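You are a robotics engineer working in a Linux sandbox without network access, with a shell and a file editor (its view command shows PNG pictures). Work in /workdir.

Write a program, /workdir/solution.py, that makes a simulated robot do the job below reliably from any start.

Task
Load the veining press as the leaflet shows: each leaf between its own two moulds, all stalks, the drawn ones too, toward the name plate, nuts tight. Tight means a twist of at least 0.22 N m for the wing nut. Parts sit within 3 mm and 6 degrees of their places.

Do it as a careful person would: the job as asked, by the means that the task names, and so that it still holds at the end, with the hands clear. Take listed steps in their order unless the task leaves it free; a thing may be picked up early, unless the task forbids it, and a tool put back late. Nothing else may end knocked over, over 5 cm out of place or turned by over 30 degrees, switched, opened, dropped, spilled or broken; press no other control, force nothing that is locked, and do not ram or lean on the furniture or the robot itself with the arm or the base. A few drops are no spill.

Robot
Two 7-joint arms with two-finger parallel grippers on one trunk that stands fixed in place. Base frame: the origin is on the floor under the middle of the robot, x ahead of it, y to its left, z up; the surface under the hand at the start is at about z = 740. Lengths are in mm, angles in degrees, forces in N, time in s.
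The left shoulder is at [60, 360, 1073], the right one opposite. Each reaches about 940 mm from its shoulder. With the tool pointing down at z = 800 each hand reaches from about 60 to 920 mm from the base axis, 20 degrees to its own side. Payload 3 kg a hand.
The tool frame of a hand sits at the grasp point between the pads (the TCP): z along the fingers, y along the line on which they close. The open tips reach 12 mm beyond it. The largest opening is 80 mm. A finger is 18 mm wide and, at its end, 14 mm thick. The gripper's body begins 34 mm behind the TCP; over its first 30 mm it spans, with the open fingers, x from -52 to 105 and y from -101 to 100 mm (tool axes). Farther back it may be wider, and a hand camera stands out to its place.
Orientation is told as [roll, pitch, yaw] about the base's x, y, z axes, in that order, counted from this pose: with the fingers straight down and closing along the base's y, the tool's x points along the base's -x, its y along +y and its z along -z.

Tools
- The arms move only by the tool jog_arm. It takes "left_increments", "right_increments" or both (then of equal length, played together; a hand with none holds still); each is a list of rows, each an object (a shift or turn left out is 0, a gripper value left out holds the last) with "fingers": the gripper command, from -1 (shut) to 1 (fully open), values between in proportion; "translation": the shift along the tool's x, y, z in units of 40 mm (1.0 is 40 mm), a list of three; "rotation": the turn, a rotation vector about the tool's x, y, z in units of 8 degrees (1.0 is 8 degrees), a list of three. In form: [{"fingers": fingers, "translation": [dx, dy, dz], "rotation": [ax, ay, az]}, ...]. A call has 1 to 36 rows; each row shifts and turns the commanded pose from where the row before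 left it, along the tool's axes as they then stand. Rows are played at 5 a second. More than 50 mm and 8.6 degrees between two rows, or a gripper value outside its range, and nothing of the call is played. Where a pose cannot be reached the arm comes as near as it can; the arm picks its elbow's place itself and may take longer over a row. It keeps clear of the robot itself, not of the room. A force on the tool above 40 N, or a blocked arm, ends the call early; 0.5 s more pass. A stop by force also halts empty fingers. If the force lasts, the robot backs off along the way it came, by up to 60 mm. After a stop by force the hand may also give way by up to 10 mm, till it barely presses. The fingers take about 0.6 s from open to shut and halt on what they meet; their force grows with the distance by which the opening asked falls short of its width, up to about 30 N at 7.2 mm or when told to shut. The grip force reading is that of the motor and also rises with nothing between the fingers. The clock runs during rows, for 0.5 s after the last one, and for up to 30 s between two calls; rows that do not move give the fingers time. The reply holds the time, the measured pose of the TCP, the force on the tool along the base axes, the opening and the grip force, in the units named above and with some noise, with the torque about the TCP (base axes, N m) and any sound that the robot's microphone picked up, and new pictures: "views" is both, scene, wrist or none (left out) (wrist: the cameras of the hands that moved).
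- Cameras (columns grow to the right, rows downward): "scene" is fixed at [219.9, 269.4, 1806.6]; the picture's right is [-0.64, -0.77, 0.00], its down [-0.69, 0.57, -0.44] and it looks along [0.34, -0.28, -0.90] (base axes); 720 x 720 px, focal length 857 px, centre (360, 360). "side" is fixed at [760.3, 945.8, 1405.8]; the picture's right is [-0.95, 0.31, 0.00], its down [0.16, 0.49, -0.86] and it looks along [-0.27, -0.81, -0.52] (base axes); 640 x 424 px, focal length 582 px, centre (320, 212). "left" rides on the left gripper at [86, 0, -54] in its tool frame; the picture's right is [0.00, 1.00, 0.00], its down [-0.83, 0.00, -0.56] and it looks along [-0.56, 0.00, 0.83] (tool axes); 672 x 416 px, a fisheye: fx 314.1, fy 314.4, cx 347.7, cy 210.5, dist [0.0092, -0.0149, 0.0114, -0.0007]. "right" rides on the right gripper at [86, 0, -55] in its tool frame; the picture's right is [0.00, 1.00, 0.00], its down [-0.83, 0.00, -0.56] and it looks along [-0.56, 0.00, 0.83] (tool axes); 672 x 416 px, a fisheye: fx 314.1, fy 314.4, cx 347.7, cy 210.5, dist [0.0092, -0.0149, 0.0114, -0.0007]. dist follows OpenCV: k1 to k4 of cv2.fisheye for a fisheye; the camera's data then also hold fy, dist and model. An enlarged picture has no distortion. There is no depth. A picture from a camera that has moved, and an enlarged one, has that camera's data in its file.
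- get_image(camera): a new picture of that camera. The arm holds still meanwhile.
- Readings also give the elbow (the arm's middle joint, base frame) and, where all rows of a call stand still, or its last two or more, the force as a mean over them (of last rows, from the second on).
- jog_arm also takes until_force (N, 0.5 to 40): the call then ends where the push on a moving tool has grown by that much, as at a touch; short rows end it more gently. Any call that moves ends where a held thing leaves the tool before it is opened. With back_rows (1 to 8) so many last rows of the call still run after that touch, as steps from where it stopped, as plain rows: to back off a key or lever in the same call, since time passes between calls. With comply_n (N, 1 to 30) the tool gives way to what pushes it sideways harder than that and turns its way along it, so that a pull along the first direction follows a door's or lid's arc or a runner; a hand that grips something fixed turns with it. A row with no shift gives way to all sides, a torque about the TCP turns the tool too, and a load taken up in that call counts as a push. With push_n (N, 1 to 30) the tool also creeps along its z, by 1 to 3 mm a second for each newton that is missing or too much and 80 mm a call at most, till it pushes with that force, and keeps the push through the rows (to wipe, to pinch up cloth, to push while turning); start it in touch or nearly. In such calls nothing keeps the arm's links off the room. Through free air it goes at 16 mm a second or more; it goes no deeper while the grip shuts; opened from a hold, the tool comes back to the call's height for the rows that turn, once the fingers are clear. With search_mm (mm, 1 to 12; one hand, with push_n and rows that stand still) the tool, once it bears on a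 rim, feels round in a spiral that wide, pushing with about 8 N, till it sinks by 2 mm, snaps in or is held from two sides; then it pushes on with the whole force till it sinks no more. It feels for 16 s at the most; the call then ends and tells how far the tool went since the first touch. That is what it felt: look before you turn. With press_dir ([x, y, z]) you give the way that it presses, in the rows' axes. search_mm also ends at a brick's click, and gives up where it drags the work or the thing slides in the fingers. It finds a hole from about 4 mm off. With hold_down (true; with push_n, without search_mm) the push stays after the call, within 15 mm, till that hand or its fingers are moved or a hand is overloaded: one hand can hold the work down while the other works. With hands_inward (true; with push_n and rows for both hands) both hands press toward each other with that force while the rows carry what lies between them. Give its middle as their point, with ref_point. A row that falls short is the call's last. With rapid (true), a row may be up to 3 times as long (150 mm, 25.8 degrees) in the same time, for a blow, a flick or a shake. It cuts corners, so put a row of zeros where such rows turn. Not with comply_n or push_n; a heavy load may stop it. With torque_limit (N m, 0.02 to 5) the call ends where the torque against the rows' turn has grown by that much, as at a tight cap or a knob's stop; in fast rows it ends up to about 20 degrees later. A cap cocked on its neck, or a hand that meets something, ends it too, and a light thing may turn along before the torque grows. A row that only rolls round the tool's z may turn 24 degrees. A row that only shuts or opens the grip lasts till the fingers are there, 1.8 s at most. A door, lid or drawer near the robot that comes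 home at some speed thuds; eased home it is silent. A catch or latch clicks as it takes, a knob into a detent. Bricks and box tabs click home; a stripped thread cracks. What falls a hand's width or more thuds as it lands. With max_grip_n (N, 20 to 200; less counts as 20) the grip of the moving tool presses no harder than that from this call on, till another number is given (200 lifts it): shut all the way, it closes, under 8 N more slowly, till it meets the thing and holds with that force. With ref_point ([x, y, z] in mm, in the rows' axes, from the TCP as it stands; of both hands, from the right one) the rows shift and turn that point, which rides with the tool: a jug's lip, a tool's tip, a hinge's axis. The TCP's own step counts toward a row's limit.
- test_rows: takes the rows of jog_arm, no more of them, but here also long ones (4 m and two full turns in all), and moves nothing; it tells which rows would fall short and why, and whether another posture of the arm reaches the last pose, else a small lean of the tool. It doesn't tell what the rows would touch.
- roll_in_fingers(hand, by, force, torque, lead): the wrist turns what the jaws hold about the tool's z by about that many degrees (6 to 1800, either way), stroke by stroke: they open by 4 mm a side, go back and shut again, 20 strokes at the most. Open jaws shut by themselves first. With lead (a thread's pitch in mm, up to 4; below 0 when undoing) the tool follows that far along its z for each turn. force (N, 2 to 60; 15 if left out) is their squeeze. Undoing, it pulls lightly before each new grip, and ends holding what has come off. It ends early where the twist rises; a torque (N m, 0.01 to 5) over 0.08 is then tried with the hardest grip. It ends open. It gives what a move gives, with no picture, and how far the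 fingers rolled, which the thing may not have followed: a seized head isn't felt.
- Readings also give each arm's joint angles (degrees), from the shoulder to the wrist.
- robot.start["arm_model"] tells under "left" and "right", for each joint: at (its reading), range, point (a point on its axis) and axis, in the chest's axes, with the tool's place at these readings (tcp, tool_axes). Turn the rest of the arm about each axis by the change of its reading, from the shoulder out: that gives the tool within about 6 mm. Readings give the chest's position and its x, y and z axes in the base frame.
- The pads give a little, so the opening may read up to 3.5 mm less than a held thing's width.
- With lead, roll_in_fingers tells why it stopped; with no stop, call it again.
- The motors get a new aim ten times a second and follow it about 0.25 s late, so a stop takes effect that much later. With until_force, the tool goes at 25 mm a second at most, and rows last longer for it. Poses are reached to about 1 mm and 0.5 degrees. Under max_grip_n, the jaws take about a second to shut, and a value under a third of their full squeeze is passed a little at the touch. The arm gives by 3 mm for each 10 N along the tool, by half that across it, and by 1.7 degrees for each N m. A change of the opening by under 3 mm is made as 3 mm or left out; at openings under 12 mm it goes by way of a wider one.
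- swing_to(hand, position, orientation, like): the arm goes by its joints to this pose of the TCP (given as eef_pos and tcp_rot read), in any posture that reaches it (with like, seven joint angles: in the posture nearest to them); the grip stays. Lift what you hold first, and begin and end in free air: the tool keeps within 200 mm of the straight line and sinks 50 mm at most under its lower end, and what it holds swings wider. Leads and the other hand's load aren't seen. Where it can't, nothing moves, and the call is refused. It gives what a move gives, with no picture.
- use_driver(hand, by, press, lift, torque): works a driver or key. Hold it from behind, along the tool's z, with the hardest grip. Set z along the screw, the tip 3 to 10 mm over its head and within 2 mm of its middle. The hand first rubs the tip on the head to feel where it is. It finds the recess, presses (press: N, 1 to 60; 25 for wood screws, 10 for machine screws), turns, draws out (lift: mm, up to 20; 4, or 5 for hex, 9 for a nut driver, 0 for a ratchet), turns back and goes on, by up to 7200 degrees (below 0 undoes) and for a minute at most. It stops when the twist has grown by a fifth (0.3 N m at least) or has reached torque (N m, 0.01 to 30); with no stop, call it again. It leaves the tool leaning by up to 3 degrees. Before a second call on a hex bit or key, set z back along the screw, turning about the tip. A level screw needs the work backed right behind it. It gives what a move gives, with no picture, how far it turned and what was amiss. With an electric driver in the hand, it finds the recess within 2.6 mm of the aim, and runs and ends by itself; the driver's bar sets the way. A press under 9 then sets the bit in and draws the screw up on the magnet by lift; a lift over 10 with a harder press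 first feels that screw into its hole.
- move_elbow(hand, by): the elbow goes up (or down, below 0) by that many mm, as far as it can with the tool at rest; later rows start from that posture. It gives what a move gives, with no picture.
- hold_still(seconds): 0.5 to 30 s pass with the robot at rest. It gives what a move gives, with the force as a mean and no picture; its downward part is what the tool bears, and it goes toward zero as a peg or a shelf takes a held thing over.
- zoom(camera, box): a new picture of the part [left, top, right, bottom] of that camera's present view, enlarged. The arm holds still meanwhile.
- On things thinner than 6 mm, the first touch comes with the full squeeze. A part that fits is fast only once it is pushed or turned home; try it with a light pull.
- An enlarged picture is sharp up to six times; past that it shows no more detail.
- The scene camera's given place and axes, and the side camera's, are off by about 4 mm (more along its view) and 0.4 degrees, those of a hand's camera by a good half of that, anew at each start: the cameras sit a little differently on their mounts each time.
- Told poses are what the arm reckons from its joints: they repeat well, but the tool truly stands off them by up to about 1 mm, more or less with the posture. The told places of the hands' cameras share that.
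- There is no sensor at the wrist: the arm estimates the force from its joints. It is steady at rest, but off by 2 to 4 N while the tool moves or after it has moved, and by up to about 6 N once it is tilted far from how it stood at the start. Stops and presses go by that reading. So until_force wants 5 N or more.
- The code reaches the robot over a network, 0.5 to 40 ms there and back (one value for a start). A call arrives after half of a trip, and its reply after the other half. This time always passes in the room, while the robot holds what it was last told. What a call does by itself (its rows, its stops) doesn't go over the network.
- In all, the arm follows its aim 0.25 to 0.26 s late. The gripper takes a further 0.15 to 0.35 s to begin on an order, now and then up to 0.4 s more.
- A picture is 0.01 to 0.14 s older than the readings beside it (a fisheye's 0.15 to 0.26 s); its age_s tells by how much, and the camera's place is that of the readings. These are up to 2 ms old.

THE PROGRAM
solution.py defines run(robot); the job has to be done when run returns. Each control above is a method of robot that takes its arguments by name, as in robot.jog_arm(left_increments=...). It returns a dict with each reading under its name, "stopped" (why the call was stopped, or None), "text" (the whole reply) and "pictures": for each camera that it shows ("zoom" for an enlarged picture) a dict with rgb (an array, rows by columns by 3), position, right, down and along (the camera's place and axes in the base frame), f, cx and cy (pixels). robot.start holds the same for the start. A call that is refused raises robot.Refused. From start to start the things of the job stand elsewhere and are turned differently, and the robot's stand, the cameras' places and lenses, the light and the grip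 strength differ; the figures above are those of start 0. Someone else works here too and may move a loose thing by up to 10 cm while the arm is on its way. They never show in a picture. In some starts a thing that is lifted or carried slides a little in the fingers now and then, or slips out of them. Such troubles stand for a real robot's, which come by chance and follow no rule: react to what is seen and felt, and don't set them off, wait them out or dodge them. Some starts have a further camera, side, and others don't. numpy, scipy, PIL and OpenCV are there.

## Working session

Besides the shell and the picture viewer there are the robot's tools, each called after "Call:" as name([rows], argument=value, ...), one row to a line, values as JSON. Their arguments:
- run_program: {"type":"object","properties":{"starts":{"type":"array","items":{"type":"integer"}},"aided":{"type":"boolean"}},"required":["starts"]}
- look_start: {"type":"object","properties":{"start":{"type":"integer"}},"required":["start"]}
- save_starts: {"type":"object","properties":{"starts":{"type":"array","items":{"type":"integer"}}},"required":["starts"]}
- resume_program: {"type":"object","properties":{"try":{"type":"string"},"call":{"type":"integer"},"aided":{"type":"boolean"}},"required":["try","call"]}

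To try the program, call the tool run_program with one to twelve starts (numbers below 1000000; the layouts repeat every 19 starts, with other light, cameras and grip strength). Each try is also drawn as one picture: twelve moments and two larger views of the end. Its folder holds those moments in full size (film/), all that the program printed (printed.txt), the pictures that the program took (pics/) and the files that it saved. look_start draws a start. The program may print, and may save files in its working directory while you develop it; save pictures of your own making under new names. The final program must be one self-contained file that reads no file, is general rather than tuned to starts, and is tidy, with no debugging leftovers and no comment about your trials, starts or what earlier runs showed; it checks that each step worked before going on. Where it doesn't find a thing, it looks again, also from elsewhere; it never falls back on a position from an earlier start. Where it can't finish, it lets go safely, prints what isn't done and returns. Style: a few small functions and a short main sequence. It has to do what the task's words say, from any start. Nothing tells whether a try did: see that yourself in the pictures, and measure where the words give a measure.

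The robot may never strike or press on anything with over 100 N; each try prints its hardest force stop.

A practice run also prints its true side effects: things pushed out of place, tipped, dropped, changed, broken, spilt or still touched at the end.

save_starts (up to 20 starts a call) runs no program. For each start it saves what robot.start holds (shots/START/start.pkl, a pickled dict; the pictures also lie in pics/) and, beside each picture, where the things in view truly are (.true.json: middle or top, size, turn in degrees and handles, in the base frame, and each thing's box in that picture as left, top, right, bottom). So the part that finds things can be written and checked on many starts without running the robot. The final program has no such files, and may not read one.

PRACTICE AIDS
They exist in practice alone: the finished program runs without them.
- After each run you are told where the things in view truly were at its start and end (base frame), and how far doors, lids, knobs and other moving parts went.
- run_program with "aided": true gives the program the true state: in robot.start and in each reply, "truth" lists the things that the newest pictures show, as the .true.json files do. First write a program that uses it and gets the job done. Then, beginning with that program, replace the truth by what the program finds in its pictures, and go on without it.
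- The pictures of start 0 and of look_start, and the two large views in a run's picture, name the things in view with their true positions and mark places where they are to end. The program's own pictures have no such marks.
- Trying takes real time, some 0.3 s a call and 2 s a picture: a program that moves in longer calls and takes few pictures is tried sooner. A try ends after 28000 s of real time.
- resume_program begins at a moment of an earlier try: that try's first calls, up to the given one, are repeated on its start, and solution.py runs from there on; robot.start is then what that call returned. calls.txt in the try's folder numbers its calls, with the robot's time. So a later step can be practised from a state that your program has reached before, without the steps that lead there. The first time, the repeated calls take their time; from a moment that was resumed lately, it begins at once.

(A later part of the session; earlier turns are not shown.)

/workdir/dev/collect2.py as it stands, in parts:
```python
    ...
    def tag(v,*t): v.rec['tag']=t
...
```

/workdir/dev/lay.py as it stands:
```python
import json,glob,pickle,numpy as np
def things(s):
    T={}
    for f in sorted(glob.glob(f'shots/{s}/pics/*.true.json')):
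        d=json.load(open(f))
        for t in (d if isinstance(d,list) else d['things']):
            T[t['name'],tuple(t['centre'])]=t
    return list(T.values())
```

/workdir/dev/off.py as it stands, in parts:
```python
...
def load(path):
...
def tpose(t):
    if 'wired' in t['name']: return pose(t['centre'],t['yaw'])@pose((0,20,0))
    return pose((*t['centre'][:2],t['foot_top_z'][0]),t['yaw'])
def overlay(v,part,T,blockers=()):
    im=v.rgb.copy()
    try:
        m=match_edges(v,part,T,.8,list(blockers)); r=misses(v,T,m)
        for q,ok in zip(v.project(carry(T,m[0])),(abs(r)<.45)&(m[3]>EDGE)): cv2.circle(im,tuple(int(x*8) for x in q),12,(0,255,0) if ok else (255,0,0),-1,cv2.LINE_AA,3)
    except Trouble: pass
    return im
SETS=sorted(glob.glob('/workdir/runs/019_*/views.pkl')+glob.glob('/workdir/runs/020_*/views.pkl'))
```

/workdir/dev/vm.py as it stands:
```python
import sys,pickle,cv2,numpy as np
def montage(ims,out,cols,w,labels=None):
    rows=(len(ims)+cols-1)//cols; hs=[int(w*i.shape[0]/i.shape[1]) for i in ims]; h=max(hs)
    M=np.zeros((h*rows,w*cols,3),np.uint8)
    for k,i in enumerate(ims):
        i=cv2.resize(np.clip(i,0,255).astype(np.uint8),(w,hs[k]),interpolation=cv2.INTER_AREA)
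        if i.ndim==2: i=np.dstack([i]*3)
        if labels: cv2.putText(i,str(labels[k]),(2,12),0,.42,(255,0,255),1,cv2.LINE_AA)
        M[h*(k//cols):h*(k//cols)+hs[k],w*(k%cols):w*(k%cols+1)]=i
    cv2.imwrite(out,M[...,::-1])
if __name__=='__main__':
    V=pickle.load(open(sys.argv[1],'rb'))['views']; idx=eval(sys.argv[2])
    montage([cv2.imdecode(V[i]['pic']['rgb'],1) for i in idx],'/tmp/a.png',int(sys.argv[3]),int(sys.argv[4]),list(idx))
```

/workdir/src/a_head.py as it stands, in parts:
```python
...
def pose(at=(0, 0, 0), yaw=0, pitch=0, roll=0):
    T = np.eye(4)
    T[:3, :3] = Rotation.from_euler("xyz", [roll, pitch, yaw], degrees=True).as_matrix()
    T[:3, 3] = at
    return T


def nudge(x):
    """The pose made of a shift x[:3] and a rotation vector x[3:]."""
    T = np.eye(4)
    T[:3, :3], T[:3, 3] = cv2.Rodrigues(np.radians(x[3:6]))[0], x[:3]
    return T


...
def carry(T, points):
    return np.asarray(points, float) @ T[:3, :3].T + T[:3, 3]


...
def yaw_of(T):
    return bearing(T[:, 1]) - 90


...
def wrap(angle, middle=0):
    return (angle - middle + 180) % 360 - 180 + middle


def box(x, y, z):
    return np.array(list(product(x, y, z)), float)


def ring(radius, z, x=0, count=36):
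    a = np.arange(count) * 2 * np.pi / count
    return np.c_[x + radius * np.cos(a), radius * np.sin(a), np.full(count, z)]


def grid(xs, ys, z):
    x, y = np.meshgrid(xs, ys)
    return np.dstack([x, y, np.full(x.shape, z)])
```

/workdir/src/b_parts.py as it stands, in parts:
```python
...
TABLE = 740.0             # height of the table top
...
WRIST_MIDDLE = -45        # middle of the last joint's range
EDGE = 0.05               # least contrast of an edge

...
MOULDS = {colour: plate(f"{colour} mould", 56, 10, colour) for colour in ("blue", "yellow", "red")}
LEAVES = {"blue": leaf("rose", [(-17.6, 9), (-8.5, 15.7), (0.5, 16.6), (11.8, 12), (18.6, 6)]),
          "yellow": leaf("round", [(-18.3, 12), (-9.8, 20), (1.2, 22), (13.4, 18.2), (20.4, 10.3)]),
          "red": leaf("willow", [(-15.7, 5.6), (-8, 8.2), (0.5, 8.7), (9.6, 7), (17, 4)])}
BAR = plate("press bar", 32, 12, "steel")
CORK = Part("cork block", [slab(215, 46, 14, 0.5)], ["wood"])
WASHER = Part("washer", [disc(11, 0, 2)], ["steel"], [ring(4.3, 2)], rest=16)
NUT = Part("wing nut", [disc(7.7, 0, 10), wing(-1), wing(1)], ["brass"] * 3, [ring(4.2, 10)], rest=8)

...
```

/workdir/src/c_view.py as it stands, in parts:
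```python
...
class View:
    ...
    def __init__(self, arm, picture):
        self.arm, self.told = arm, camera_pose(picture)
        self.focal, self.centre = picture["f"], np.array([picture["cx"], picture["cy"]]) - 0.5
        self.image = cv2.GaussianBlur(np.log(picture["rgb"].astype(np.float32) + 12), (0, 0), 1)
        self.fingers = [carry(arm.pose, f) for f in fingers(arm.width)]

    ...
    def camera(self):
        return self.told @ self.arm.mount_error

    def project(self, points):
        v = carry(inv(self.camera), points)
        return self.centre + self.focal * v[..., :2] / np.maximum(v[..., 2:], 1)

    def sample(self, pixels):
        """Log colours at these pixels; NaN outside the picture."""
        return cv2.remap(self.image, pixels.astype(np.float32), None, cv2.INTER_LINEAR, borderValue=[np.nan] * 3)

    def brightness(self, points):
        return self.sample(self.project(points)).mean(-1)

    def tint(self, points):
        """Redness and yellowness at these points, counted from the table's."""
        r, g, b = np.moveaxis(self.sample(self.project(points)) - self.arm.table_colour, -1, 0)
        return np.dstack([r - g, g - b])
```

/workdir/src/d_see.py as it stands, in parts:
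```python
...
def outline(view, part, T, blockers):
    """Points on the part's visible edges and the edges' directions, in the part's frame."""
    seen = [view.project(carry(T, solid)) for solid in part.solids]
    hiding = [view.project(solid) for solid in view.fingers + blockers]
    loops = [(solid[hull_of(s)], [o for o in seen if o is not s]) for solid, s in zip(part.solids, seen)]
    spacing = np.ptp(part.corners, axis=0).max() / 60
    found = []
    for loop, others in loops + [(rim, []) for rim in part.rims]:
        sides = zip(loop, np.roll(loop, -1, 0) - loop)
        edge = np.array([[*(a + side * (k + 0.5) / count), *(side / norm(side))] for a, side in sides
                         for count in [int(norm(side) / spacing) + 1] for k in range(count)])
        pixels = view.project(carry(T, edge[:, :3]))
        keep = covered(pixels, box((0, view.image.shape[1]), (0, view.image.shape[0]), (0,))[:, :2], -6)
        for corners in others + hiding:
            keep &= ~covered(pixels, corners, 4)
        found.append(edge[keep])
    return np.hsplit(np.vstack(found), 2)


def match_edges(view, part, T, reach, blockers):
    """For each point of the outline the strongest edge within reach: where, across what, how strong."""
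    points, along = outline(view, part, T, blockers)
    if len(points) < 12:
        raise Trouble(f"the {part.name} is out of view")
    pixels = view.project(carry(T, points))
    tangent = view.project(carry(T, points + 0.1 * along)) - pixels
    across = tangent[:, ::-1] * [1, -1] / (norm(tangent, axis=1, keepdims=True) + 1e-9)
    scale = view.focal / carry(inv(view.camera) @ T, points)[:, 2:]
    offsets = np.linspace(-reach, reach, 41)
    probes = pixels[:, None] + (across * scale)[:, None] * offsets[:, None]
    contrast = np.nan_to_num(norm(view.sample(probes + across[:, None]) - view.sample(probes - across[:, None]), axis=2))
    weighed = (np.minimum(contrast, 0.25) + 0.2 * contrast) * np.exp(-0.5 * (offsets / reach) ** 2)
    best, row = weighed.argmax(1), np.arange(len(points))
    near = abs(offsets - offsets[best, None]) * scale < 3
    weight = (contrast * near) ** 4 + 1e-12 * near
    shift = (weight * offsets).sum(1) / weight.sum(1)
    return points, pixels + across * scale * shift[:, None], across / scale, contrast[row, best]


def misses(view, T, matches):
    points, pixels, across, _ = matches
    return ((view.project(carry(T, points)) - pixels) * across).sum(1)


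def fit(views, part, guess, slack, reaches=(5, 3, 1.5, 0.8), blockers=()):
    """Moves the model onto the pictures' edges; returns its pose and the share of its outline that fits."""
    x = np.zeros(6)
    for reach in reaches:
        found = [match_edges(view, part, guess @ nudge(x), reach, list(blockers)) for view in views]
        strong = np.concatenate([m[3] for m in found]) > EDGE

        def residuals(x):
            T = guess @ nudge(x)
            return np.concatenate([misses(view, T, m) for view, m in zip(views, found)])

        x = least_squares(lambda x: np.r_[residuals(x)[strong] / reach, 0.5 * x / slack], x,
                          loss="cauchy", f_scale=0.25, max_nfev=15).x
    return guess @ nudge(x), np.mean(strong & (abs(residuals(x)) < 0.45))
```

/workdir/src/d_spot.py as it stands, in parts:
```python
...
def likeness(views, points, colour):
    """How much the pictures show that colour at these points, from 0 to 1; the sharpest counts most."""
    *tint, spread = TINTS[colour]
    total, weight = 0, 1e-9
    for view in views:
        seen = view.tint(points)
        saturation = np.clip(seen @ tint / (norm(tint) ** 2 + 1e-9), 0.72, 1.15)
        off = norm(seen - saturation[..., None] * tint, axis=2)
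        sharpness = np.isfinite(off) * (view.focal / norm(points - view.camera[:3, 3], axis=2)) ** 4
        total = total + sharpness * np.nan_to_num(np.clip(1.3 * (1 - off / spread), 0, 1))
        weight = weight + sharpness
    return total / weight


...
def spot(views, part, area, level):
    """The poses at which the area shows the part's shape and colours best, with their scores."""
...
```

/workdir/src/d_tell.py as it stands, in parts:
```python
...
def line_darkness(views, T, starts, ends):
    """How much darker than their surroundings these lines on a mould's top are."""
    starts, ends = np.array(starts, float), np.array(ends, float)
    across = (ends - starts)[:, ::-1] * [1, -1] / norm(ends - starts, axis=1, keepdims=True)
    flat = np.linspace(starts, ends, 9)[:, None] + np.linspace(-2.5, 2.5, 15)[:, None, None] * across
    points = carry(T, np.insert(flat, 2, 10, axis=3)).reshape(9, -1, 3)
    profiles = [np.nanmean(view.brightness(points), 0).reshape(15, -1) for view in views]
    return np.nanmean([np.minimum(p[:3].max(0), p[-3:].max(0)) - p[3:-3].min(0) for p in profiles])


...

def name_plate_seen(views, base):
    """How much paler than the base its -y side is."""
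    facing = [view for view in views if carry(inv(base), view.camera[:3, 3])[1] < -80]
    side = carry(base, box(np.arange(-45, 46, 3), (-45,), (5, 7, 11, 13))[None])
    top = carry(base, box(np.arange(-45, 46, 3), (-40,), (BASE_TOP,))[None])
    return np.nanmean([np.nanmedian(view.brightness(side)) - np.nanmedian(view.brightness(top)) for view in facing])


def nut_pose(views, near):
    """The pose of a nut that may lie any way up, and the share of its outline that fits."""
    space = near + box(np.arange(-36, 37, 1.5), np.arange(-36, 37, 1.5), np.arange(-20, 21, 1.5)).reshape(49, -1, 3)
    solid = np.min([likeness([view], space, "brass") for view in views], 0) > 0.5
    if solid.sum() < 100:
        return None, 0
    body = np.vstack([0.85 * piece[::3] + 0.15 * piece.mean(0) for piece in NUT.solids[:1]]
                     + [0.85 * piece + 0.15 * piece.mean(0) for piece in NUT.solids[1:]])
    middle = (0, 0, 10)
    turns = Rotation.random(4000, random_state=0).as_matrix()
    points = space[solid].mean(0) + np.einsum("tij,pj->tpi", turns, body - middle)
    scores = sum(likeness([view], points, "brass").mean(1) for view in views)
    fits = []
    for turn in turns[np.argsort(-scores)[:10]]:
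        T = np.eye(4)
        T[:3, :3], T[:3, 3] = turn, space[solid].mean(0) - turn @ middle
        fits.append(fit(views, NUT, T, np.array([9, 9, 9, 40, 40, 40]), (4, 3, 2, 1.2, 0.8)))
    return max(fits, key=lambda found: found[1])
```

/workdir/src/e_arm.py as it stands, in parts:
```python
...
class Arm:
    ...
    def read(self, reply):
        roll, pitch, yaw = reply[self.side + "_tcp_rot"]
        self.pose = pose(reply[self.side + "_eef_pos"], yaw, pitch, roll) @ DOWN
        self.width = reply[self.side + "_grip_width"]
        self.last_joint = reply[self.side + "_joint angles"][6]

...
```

View /tmp/a.png

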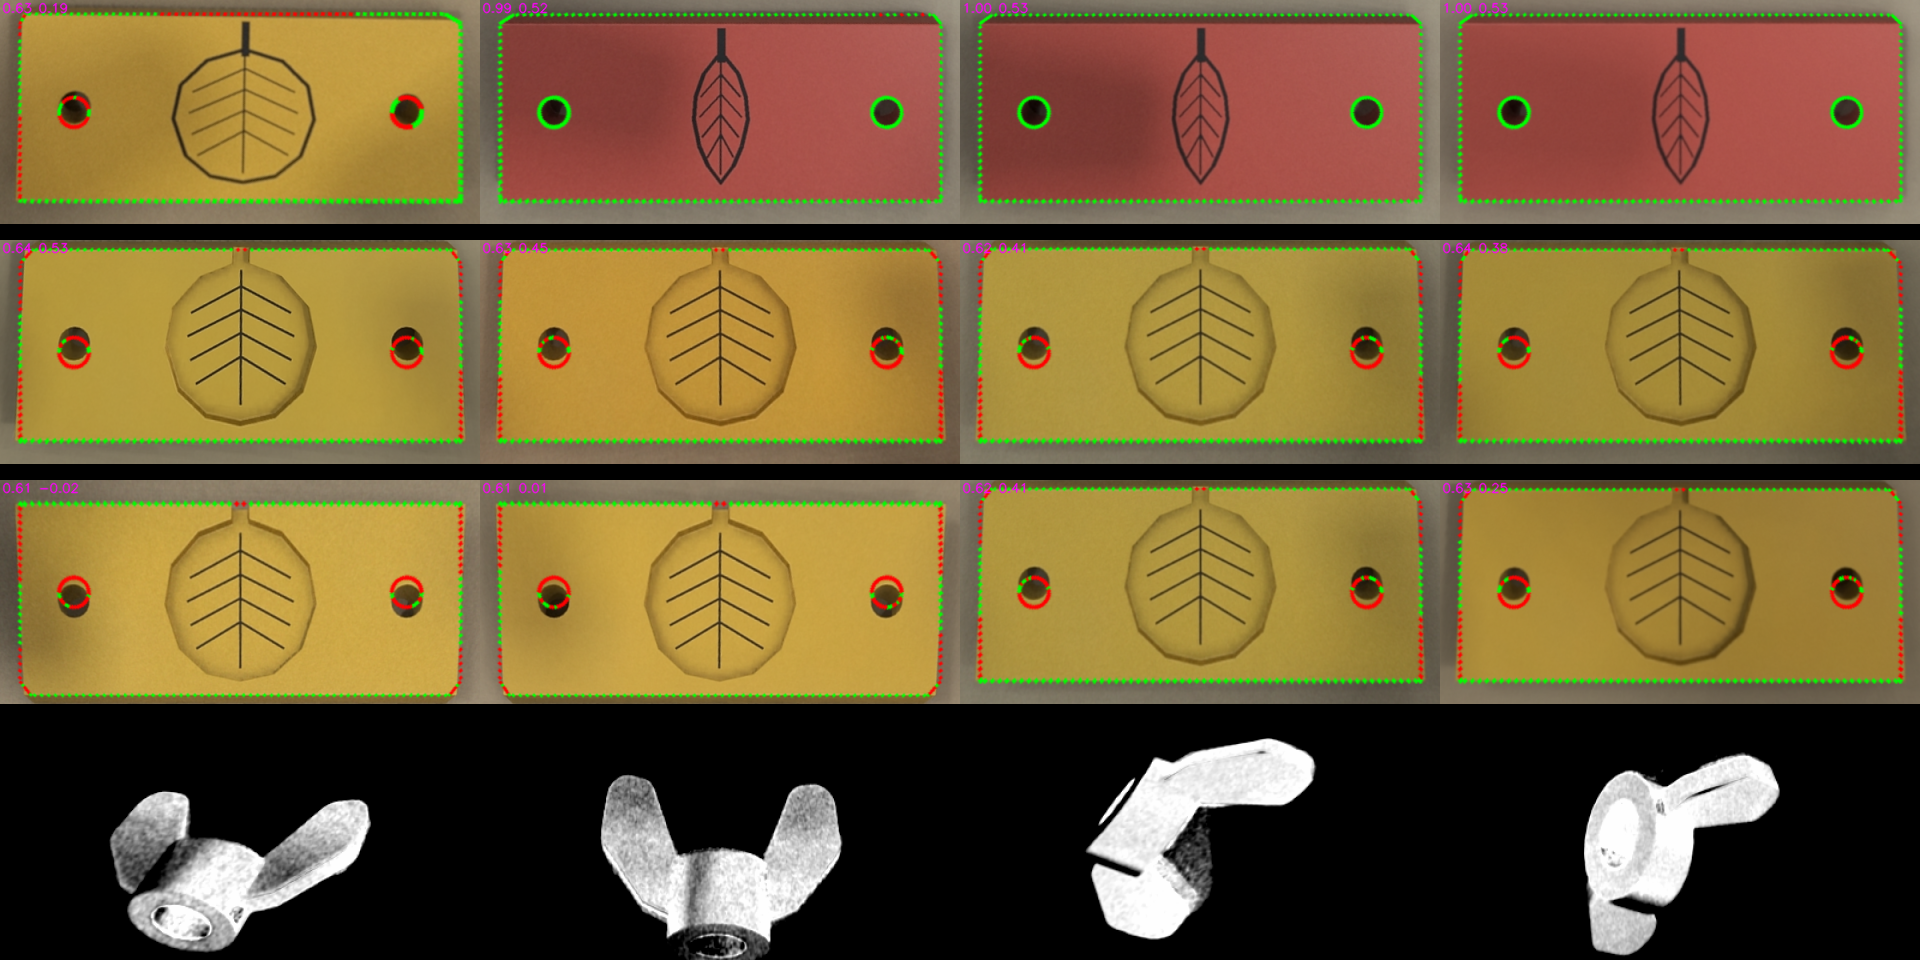

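```bash
cd /workdir; python - <<'EOF'
s=open('src/c_view.py').read()
a=s.index('        self.image = '); b=s.index('        self.fingers')
s=s[:a]+'''        r, g, b = np.moveaxis(np.log(picture["rgb"].astype(np.float32) + 12), -1, 0)
        self.image = cv2.GaussianBlur(np.dstack([r - g, g - b, (r + g + b) / 5]), (0, 0), 1)
'''+s[b:]
s=s[:s.index('    def sample')]+'''    def sample(self, pixels):
        """Redness, yellowness and brightness at these pixels; NaN outside the picture."""
        return cv2.remap(self.image, pixels.astype(np.float32), None, cv2.INTER_LINEAR, borderValue=[np.nan] * 3)

    def colour(self, points):
        return self.sample(self.project(points)) - self.arm.table_colour
'''
open('src/c_view.py','w').write(s)
s=open('src/d_spot.py').read()
s=s.replace("view.tint(points)","view.colour(points)[..., :2]")
open('src/d_spot.py','w').write(s)
s=open('src/d_see.py').read()
s=s.replace('''    found = []
    for loop, others in loops + [(rim, []) for rim in part.rims]:''','''    eye = carry(inv(T), view.camera[:3, 3])[2]
    found = []
    for loop, others in loops + [(rim, []) for rim in part.rims if (eye > rim[0, 2]) == (rim[0, 2] > 0)]:''')
s=s[:s.index('def fit(')]+'''def adjust(residuals, x, slack, tolerance):
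    """Least squares that heeds outliers little and expects x to stay within the slack."""
    for _ in range(4):
        r = residuals(x)
        slopes = np.transpose([(residuals(x + 1e-3 * e) - r) / 1e-3 for e in np.eye(len(x))])
        weighed = slopes.T * 20 / (len(r) + 20) / (tolerance ** 2 + r ** 2)
        x = x - np.linalg.solve(weighed @ slopes + np.diag(1 / np.square(slack)), weighed @ r + x / np.square(slack))
    return x


def fit(views, part, guess, slack, reaches=(5, 3, 1.5, 0.8), blockers=()):
    """Moves the model onto the pictures' edges; returns its pose and the share of its outline that fits."""
    x = np.zeros(6)
    for reach in reaches:
        found = [match_edges(view, part, guess @ nudge(x), reach, list(blockers)) for view in views]
        strong = np.concatenate([m[3] for m in found]) > EDGE

        def residuals(x):
            return np.concatenate([misses(view, guess @ nudge(x), m) for view, m in zip(views, found)])[strong]

        x = adjust(residuals, x, slack, 0.3 * reach)
    return guess @ nudge(x), np.sum(abs(residuals(x)) < 0.45) / len(strong)
'''
s=s.replace("np.minimum(contrast, 0.25) + 0.2 * contrast","np.minimum(contrast, 0.15) + 0.3 * contrast")
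open('src/d_see.py','w').write(s)
s=open('src/b_parts.py').read()
s=s.replace("EDGE = 0.05 ","EDGE = 0.03 ").replace("[ring(4.2, 10)], rest=8","[ring(4.2, 0), ring(4.2, 10)], rest=8")
open('src/b_parts.py','w').write(s)
s=open('src/d_tell.py').read()
s=s.replace("view.brightness(points)","view.colour(points)[..., 2]")
a=s.index('def name_plate_seen'); 
s=s[:a]+'''def name_plate_seen(views, base):
    """How much the middle of the base's -y side differs from the ends of that side."""
    facing = [view for view in views if carry(inv(base), view.camera[:3, 3])[1] < -80]
    middle, ends = (carry(base, grid(np.r_[xs, -xs], (-45,), 0) + [[(0, 0, z)] for z in (5, 7, 11, 13)])
                    for xs in (np.arange(2, 45, 3), np.arange(60, 80, 2)))
    return np.nanmean([norm(np.nanmedian(view.colour(middle), (0, 1)) - np.nanmedian(view.colour(ends), (0, 1)))
                       for view in facing])


def nut_pose(views, near):
    """The pose of a nut that may lie any way up, and the share of its outline that fits."""
    space = near + box(np.arange(-36, 37, 1.5), np.arange(-36, 37, 1.5), np.arange(-21, 21, 1.5)).reshape(49, -1, 3)
    solid = np.min([likeness([view], space, "brass") for view in views], 0) > 0.4
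    if solid.sum() < 100:
        return None, 0
    body = np.vstack([0.85 * piece[::len(piece) // 14] + 0.15 * piece.mean(0) for piece in NUT.solids]) - (0, 0, 10)
    random = np.random.default_rng(0)
    turns, places = Rotation.random(6000, random_state=0), np.tile(space[solid].mean(0), (6000, 1))
    for spread in (1, 0.7, 0.5, 0.3):
        points = places[:, None] + np.einsum("tij,pj->tpi", turns.as_matrix(), body)
        order = np.argsort(-sum(likeness([view], points, "brass").mean(1) for view in views))
        best = [np.block([[turns[k].as_matrix(), places[k][:, None]], [0, 0, 0, 1]]) for k in order[:6]]
        kept = np.repeat(order[:300], 20)
        turns = Rotation.from_rotvec(random.normal(0, 0.15 * spread, (6000, 3))) * turns[kept]
        places = places[kept] + random.normal(0, 2 * spread, (6000, 3))
    fits = [fit(views, NUT, T @ pose((0, 0, -10)), (9, 9, 9, 40, 40, 40), (3, 2, 1.2, 0.8)) for T in best]
    return max(fits, key=lambda found: found[1])
'''
open('src/d_tell.py','w').write(s)
EOF
cd dev; python t_tell.py; cat > t_close.py <<'EOF'
from off import *
from collections import defaultdict
CAL=pickle.load(open('cal2.pkl','rb')); R=defaultdict(list); W=[]
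PARTS={'press bar':BAR,'cork block':CORK,'washer':WASHER,**{'wired '+l.name:l for l in LEAVES.values()},**{f'{c} {u} mould':m for c,m in MOULDS.items() for u in('upper','lower')}}
for path in SETS:
    V,truth,arms=load(path)
    for a in arms.values(): a.mount_error=nudge(CAL[path,a.side])
    for v in V:
        if v.tag[0]=='close' and v.tag[1]['name'] in PARTS:
            t=v.tag[1]; part=PARTS[t['name']]; T0=tpose(t); r=np.ptp(part.corners,axis=0).max()/2+35; t0=time.time()
            area=grid(T0[0,3]+np.arange(-r,r),T0[1,3]+np.arange(-r,r),0)
            s,G=spot([v],part,area,TABLE+part.rest)[0]
            T,q=fit([v],part,G,(6,6,.5,.5,.5,6)); e=wrap(yaw_of(T)-t['yaw']); 
            R[part.name].append([s,q,norm(G[:2,3]-T[:2,3]),norm(T[:2,3]-T0[:2,3]),abs(e if 'leaf' in part.name else wrap(2*e)/2),time.time()-t0]); W.append((q,v,part,T))
for k,a in R.items(): print(k,np.min(a,0),np.median(a,0),np.max(a,0))
W=sorted([w for w in W if w[2] is not CORK],key=lambda w:w[0])[:8]
montage([overlay(*w[1:]) for w in W],'/tmp/b.png',4,480,['%.2f'%w[0] for w in W])
EOF
python t_close.py
```

```text
20 l q 0.95 tilt 0/0 wing yaw 99/-82 el -0 [ 0.51 -1.17  1.47] t0.9 plate 0.28 0.01
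20 r q 0.71 tilt 151/151 wing yaw 87/-93 el -0 [-0.04 -1.2   1.68] t0.8 plate 0.28 0.01
21 l q 0.38 tilt 103/151 wing yaw -69/-96 el 13 [-1.74  4.65 -2.08] t0.8 plate 0.38 0.02
21 r q 0.99 tilt 1/0 wing yaw 95/-86 el 1 [-0.56  1.62 -1.04] t0.8 plate 0.30 0.11
22 l q 0.97 tilt 0/0 wing yaw 90/-90 el -0 [ 0.47  0.22 -0.7 ] t0.9 plate 0.24 0.02
22 r q 0.83 tilt 116/116 wing yaw -136/44 el 0 [-0.26 -0.01 -0.46] t0.8 plate 0.26 0.01
25 l q 0.72 tilt 0/0 wing yaw 93/-88 el 0 [ 0.48  0.67 -1.53] t0.8 plate 0.26 0.05
25 r q 0.83 tilt 1/0 wing yaw 89/-90 el 0 [ 0.59 -0.51 -2.43] t0.9 plate 0.11 0.01
26 l q 0.99 tilt 0/0 wing yaw 90/-90 el 0 [ 0.37 -0.6  -1.97] t0.9 plate 0.31 0.01
26 r q 0.69 tilt 90/90 wing yaw 76/-103 el -16 [ 0.38  0.57 -1.4 ] t0.8 plate 0.16 0.01
27 l q 0.85 tilt 116/116 wing yaw 137/138 el -1 [-0.34  0.92 -0.37] t0.9 plate 0.41 0.01
27 r q 0.76 tilt 0/0 wing yaw -90/-90 el 0 [ 0.01  0.26 -1.35] t0.8 plate 0.40 0.04
28 l q 0.65 tilt 1/0 wing yaw -90/-89 el 1 [ 0.15 -1.28 -1.46] t0.8 plate 0.18 0.03
28 r q 0.77 tilt 130/130 wing yaw -42/-42 el 16 [ 0.45 -0.35  0.39] t0.8 plate 0.31 0.03
30 l q 0.78 tilt 0/0 wing yaw 89/-91 el 0 [-1.6  -0.33 -2.73] t0.9 plate 0.32 0.02
30 r q 1.00 tilt 0/0 wing yaw 90/-90 el 0 [ 0.23  0.33 -2.49] t0.8 plate 0.27 0.01
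32 l q 0.75 tilt 2/0 wing yaw 95/-84 el -0 [ 0.57 -0.82 -3.58] t0.8 plate 0.21 0.02
32 r q 0.84 tilt 2/0 wing yaw -97/-98 el -2 [-0.3  -0.4  -1.94] t0.8 plate 0.32 0.03
33 l q 0.90 tilt 1/0 wing yaw 93/-87 el 0 [ 0.44  1.31 -3.26] t0.8 plate 0.16 0.01
33 r q 0.73 tilt 116/116 wing yaw -97/83 el 0 [-0.2   0.16 -0.43] t0.8 plate 0.36 0.03
34 l q 0.84 tilt 129/130 wing yaw -20/161 el 15 [ 0.23 -1.51 -1.98] t0.8 plate 0.32 0.03
34 r q 0.98 tilt 0/0 wing yaw -93/-93 el -0 [ 0.69 -0.6  -1.42] t0.8 plate 0.31 0.02
36 l q 0.88 tilt 102/101 wing yaw -97/83 el 10 [ 0.73  0.06 -1.61] t0.8 plate 0.29 0.03
36 r q 0.76 tilt 1/0 wing yaw 91/-90 el 1 [ 0.05  0.15 -0.95] t0.8 plate 0.25 0.02
38 l q 0.85 tilt 1/0 wing yaw 85/-95 el 1 [ 0.37  0.   -3.24] t0.8 plate 0.25 0.02
38 r q 0.93 tilt 0/0 wing yaw 81/-100 el 0 [-0.33  0.17 -0.1 ] t0.8 plate 0.34 0.01
[[ 0.    0.99 -0.02 -0.    0.11  0.01]
 [ 0.    1.   -0.02  0.    0.15  0.01]
 [ 0.    1.   -0.01  0.01  0.23  0.02]
 [ 0.    1.    0.01  0.02  0.35  0.02]
 [ 0.    1.    0.04  0.02  0.5   0.05]]
[[ 1.    1.    0.33 -0.01  0.07 -0.  ]
 [ 1.    1.    0.34 -0.    0.08  0.  ]
 [ 1.    1.    0.44 -0.    0.11  0.  ]
 [ 1.    1.    0.47  0.    0.19  0.02]
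 [ 1.    1.    0.51  0.01  0.2   0.02]]
blue mould [0.68 1.   0.2  0.11 0.03 0.14] [0.79 1.   1.02 0.91 0.39 0.15] [0.93 1.   2.17 2.45 1.09 0.16]
rose leaf [0.77 0.93 0.28 0.11 0.04 0.26] [0.84 0.96 0.74 0.73 0.17 0.27] [0.86 0.99 1.24 3.51 0.65 0.27]
yellow mould [0.71 0.99 0.23 0.31 0.   0.14] [0.84 1.   1.14 0.87 0.28 0.15] [0.93 1.   1.82 1.84 1.06 0.16]
round leaf [0.78 0.77 0.23 0.23 0.06 0.26] [0.84 0.99 0.9  0.99 0.28 0.27] [0.88 1.   1.93 3.52 0.9  0.28]
red mould [0.66 0.99 0.09 0.2  0.01 0.14] [0.78 1.   1.2  0.69 0.2  0.15] [0.92 1.   2.12 1.55 0.98 0.16]
willow leaf [0.7  0.97 0.33 0.4  0.02 0.26] [0.79 0.98 0.71 0.89 0.33 0.26] [0.82 0.99 1.78 2.97 0.94 0.27]
press bar [0.77 0.62 0.16 0.49 0.01 0.13] [0.81 0.86 0.58 1.16 0.42 0.14] [0.86 0.95 0.75 1.73 0.94 0.14]
washer [ 0.66  0.81  0.05  0.54 10.07  0.05] [ 0.74  0.85  0.44  1.3  20.05  0.05] [ 0.77  1.    0.69  2.76 89.25  0.06]
cork block [0.3  0.53 4.28 0.19 0.11 0.23] [0.33 0.94 5.2  1.1  0.45 0.25] [ 0.35  0.96  8.06 34.64  2.    0.25]
```

View /tmp/b.png

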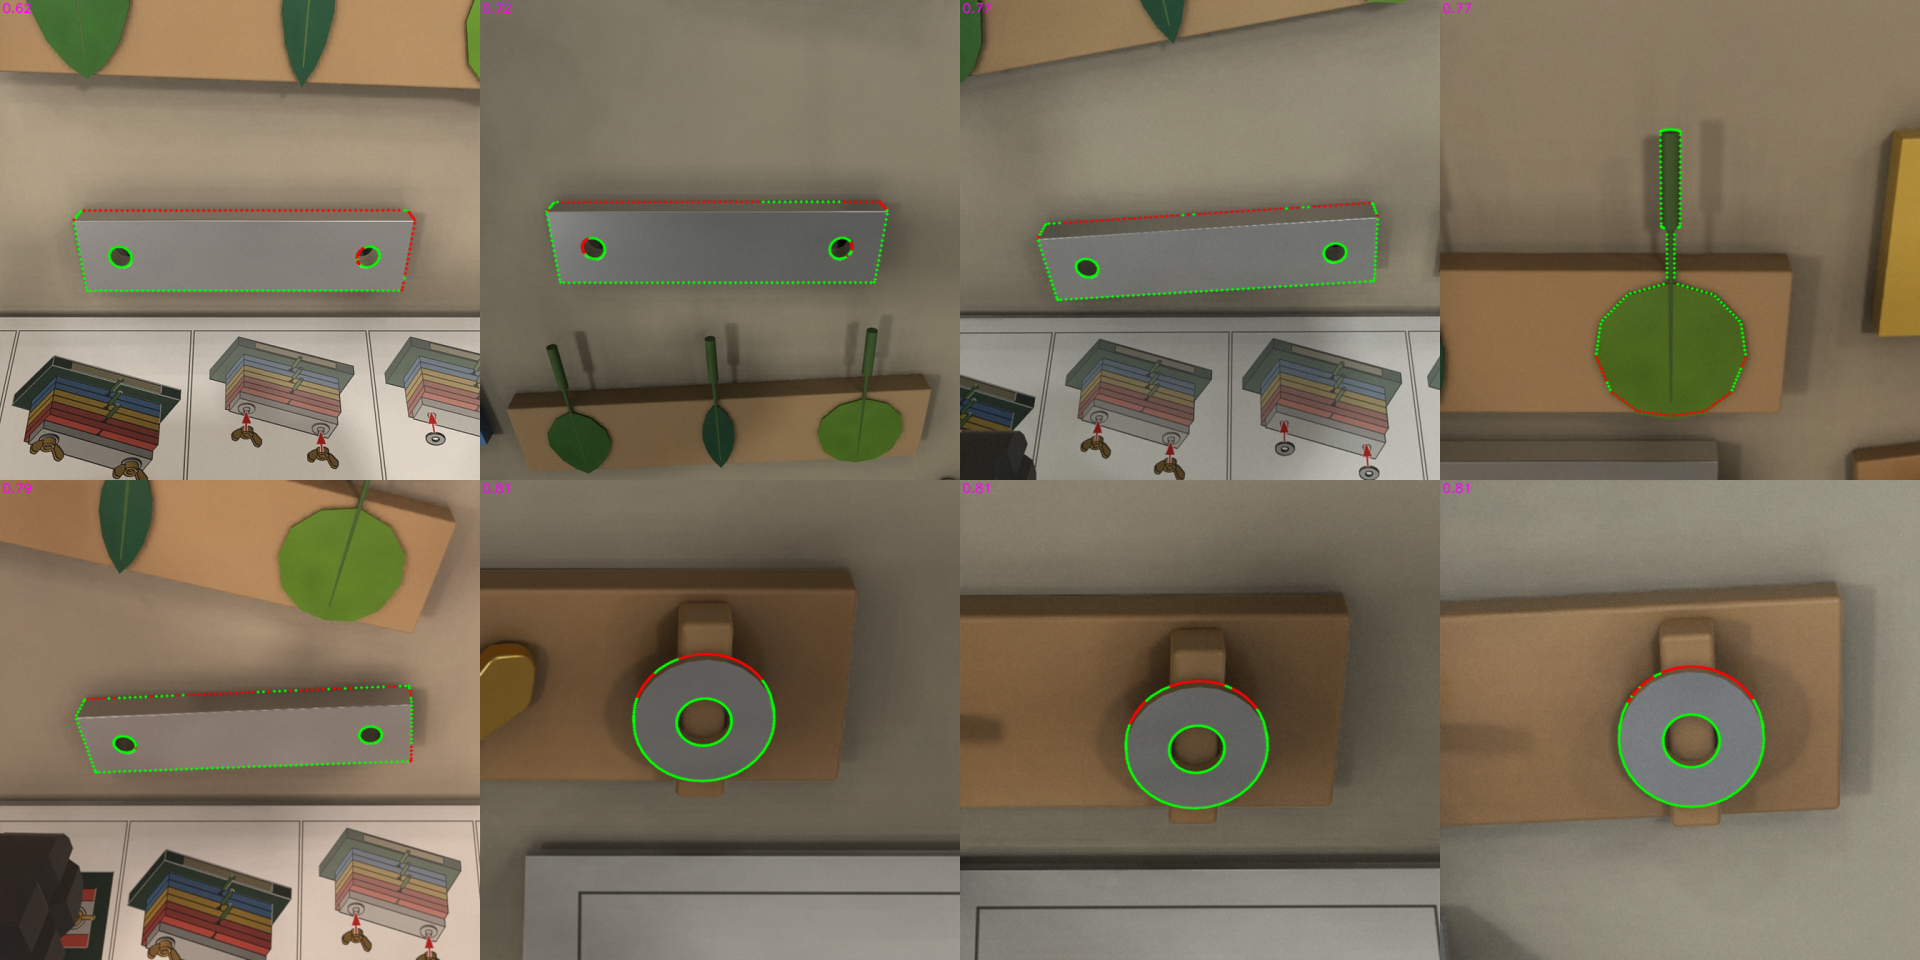

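```bash
cd /workdir; cat > dev/t_lay.py <<'EOF'
import sys; sys.path.insert(0,'dev')
from off import *
from lay import things
def rect(t,g=0): return carry(tpose(t),np.array([(x,y,0) for x in np.linspace(-1,1,45) for y in (-1,1)]+[(x,y,0) for y in np.linspace(-1,1,20) for x in (-1,1)])*[t['size'][0]/2,t['size'][1]/2,0])[:,:2]
from scipy.spatial.distance import cdist
for s in range(19):
    T=things(s); g=lambda n:[t for t in T if n in t['name']]
    foot=round((max(t['centre'][0] for t in g('washer')+g('wing nut'))+38)/50)*50
    bar,base=g('press bar')[0],g('base')[0]; leaves=g('wired')
    if g('cork'): cork=g('cork')[0]
    else:
        c=np.mean([tpose(t)[:3,3] for t in leaves],0); cork=dict(name='cork',centre=c-carry(pose(yaw=leaves[0]['yaw']),(0,2,0)),yaw=leaves[0]['yaw'],size=[215,46,14],foot_top_z=[740,754])
    need=max(0,bar['centre'][0]-(foot-72)); B=pose((-need,0,0))@tpose(bar); C=tpose(cork)
    if C[0,1]<0: C=C@pose(yaw=180)
    if B[0,1]<0: B=B@pose(yaw=180)
    pts=carry(inv(C)@B,np.array([(-69,-18,0),(69,-18,0),(-10,-34,0),(10,-34,0)])); pts=pts[abs(pts[:,0])<110]
    cs=max(0,23-pts[:,1].min()) if need else 0
    free=next((d for d in range(0,150) if cdist(rect(cork)-d*C[:2,1],rect(base)).min()<3),150)
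    Bs=carry(tpose(base),[(-52,0,0),(52,0,0)])[:,:2]
    print(s,'foot',foot,'bar',bar['centre'][:2],bar['yaw'],'need',need,'cork',np.round(cork['centre'][:2]),cork['yaw'],'shift %.0f free %d'%(cs,free),'base',base['centre'][:2],base['yaw'],'L %.0f R %.0f'%tuple(norm(Bs-(60,y),axis=1).max() for y in(360,-360)),'mould max x-foot',max(t['centre'][0] for t in g('mould'))-foot,'nut d',[int(norm(np.array(t['centre'][:2])-(60,360 if t['centre'][1]>100 else -360))) for t in g('washer')+g('wing nut')])
EOF
python dev/t_lay.py
```

```text
0 foot 850 bar [814.0, -20.0] -89.0 need 36.0 cork [726.  23.] -94.0 shift 3 free 60 base [546.0, 26.0] 16.0 L 624 R 669 mould max x-foot -126.0 nut d [742, 774, 745, 750]
1 foot 800 bar [757.0, 250.0] -90.0 need 29.0 cork [698. 230.] -90.0 shift 27 free 57 base [530.0, 234.0] 125.0 L 527 R 774 mould max x-foot -122.0 nut d [694, 810, 697, 767]
2 foot 900 bar [684.0, 129.0] -90.0 need 0 cork [786. 129.] -86.0 shift 0 free 150 base [500.0, 162.0] -6.0 L 532 R 713 mould max x-foot -118.0 nut d [807, 855, 785, 840]
3 foot 850 bar [811.0, 174.0] -93.0 need 33.0 cork [682. 118.] -81.0 shift 0 free 71 base [511.0, 146.0] 117.0 L 541 R 698 mould max x-foot -104.0 nut d [756, 823, 757, 789]
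4 foot 800 bar [760.0, 246.0] -92.0 need 32.0 cork [667. 198.] -102.0 shift 9 free 82 base [481.0, 254.0] -15.0 L 486 R 763 mould max x-foot -104.0 nut d [713, 824, 707, 794]
5 foot 800 bar [759.0, 157.0] -89.0 need 31.0 cork [591. 161.] -99.0 shift 0 free 91 base [406.0, 161.0] 65.0 L 407 R 677 mould max x-foot -113.0 nut d [695, 788, 700, 760]
6 foot 800 bar [509.0, -24.0] 175.0 need 0 cork [720.  88.] -85.0 shift 0 free 82 base [545.0, 110.0] 109.0 L 584 R 699 mould max x-foot -117.0 nut d [700, 758, 704, 738]
7 foot 800 bar [768.0, 130.0] -90.0 need 40.0 cork [679. 150.] -92.0 shift 8 free 78 base [508.0, 131.0] -108.0 L 514 R 712 mould max x-foot -107.0 nut d [706, 777, 708, 757]
8 foot 800 bar [765.0, 160.0] -90.0 need 37.0 cork [692. 129.] -99.0 shift 27 free 67 base [510.0, 120.0] -7.0 L 559 R 690 mould max x-foot -107.0 nut d [706, 777, 705, 754]
9 foot 850 bar [812.0, 115.0] -93.0 need 34.0 cork [718. 146.] -93.0 shift 0 free 70 base [533.0, 173.0] -137.0 L 533 R 764 mould max x-foot -123.0 nut d [755, 823, 763, 778]
10 foot 850 bar [815.0, 196.0] -90.0 need 37.0 cork [733. 227.] -100.0 shift 9 free 93 base [518.0, 235.0] -29.0 L 525 R 760 mould max x-foot -101.0 nut d [758, 844, 756, 819]
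11 foot 800 bar [760.0, 53.0] -86.0 need 32.0 cork [697.  86.] -89.0 shift 27 free 150 base [382.0, 96.0] -168.0 L 451 R 597 mould max x-foot -108.0 nut d [686, 758, 685, 738]
12 foot 850 bar [810.0, 232.0] -93.0 need 32.0 cork [717. 230.] -104.0 shift 0 free 71 base [521.0, 222.0] 156.0 L 533 R 757 mould max x-foot -116.0 nut d [763, 867, 757, 839]
13 foot 900 bar [857.0, 79.0] -87.0 need 29.0 cork [753.  47.] -105.0 shift 0 free 96 base [575.0, 67.0] 67.0 L 601 R 716 mould max x-foot -120.0 nut d [797, 826, 804, 805]
14 foot 800 bar [762.0, 37.0] -92.0 need 34.0 cork [698.  30.] -90.0 shift 27 free 62 base [540.0, -7.0] 71.0 L 623 R 639 mould max x-foot -118.0 nut d [704, 727, 715, 699]
15 foot 800 bar [760.0, 86.0] -96.0 need 32.0 cork [694.  91.] -91.0 shift 24 free 150 base [393.0, 114.0] -169.0 L 451 R 618 mould max x-foot -118.0 nut d [707, 742, 698, 721]
16 foot 800 bar [757.0, 135.0] -88.0 need 29.0 cork [698. 180.] -90.0 shift 27 free 126 base [461.0, 181.0] 179.0 L 487 R 705 mould max x-foot -106.0 nut d [708, 789, 703, 762]
17 foot 850 bar [813.0, 113.0] -86.0 need 35.0 cork [700. 100.] -80.0 shift 0 free 77 base [508.0, 44.0] -143.0 L 566 R 655 mould max x-foot -114.0 nut d [745, 804, 754, 785]
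18 foot 800 bar [759.0, 92.0] -87.0 need 31.0 cork [660.  78.] -103.0 shift 0 free 150 base [386.0, 148.0] -13.0 L 438 R 623 mould max x-foot -101.0 nut d [707, 758, 713, 738]
```

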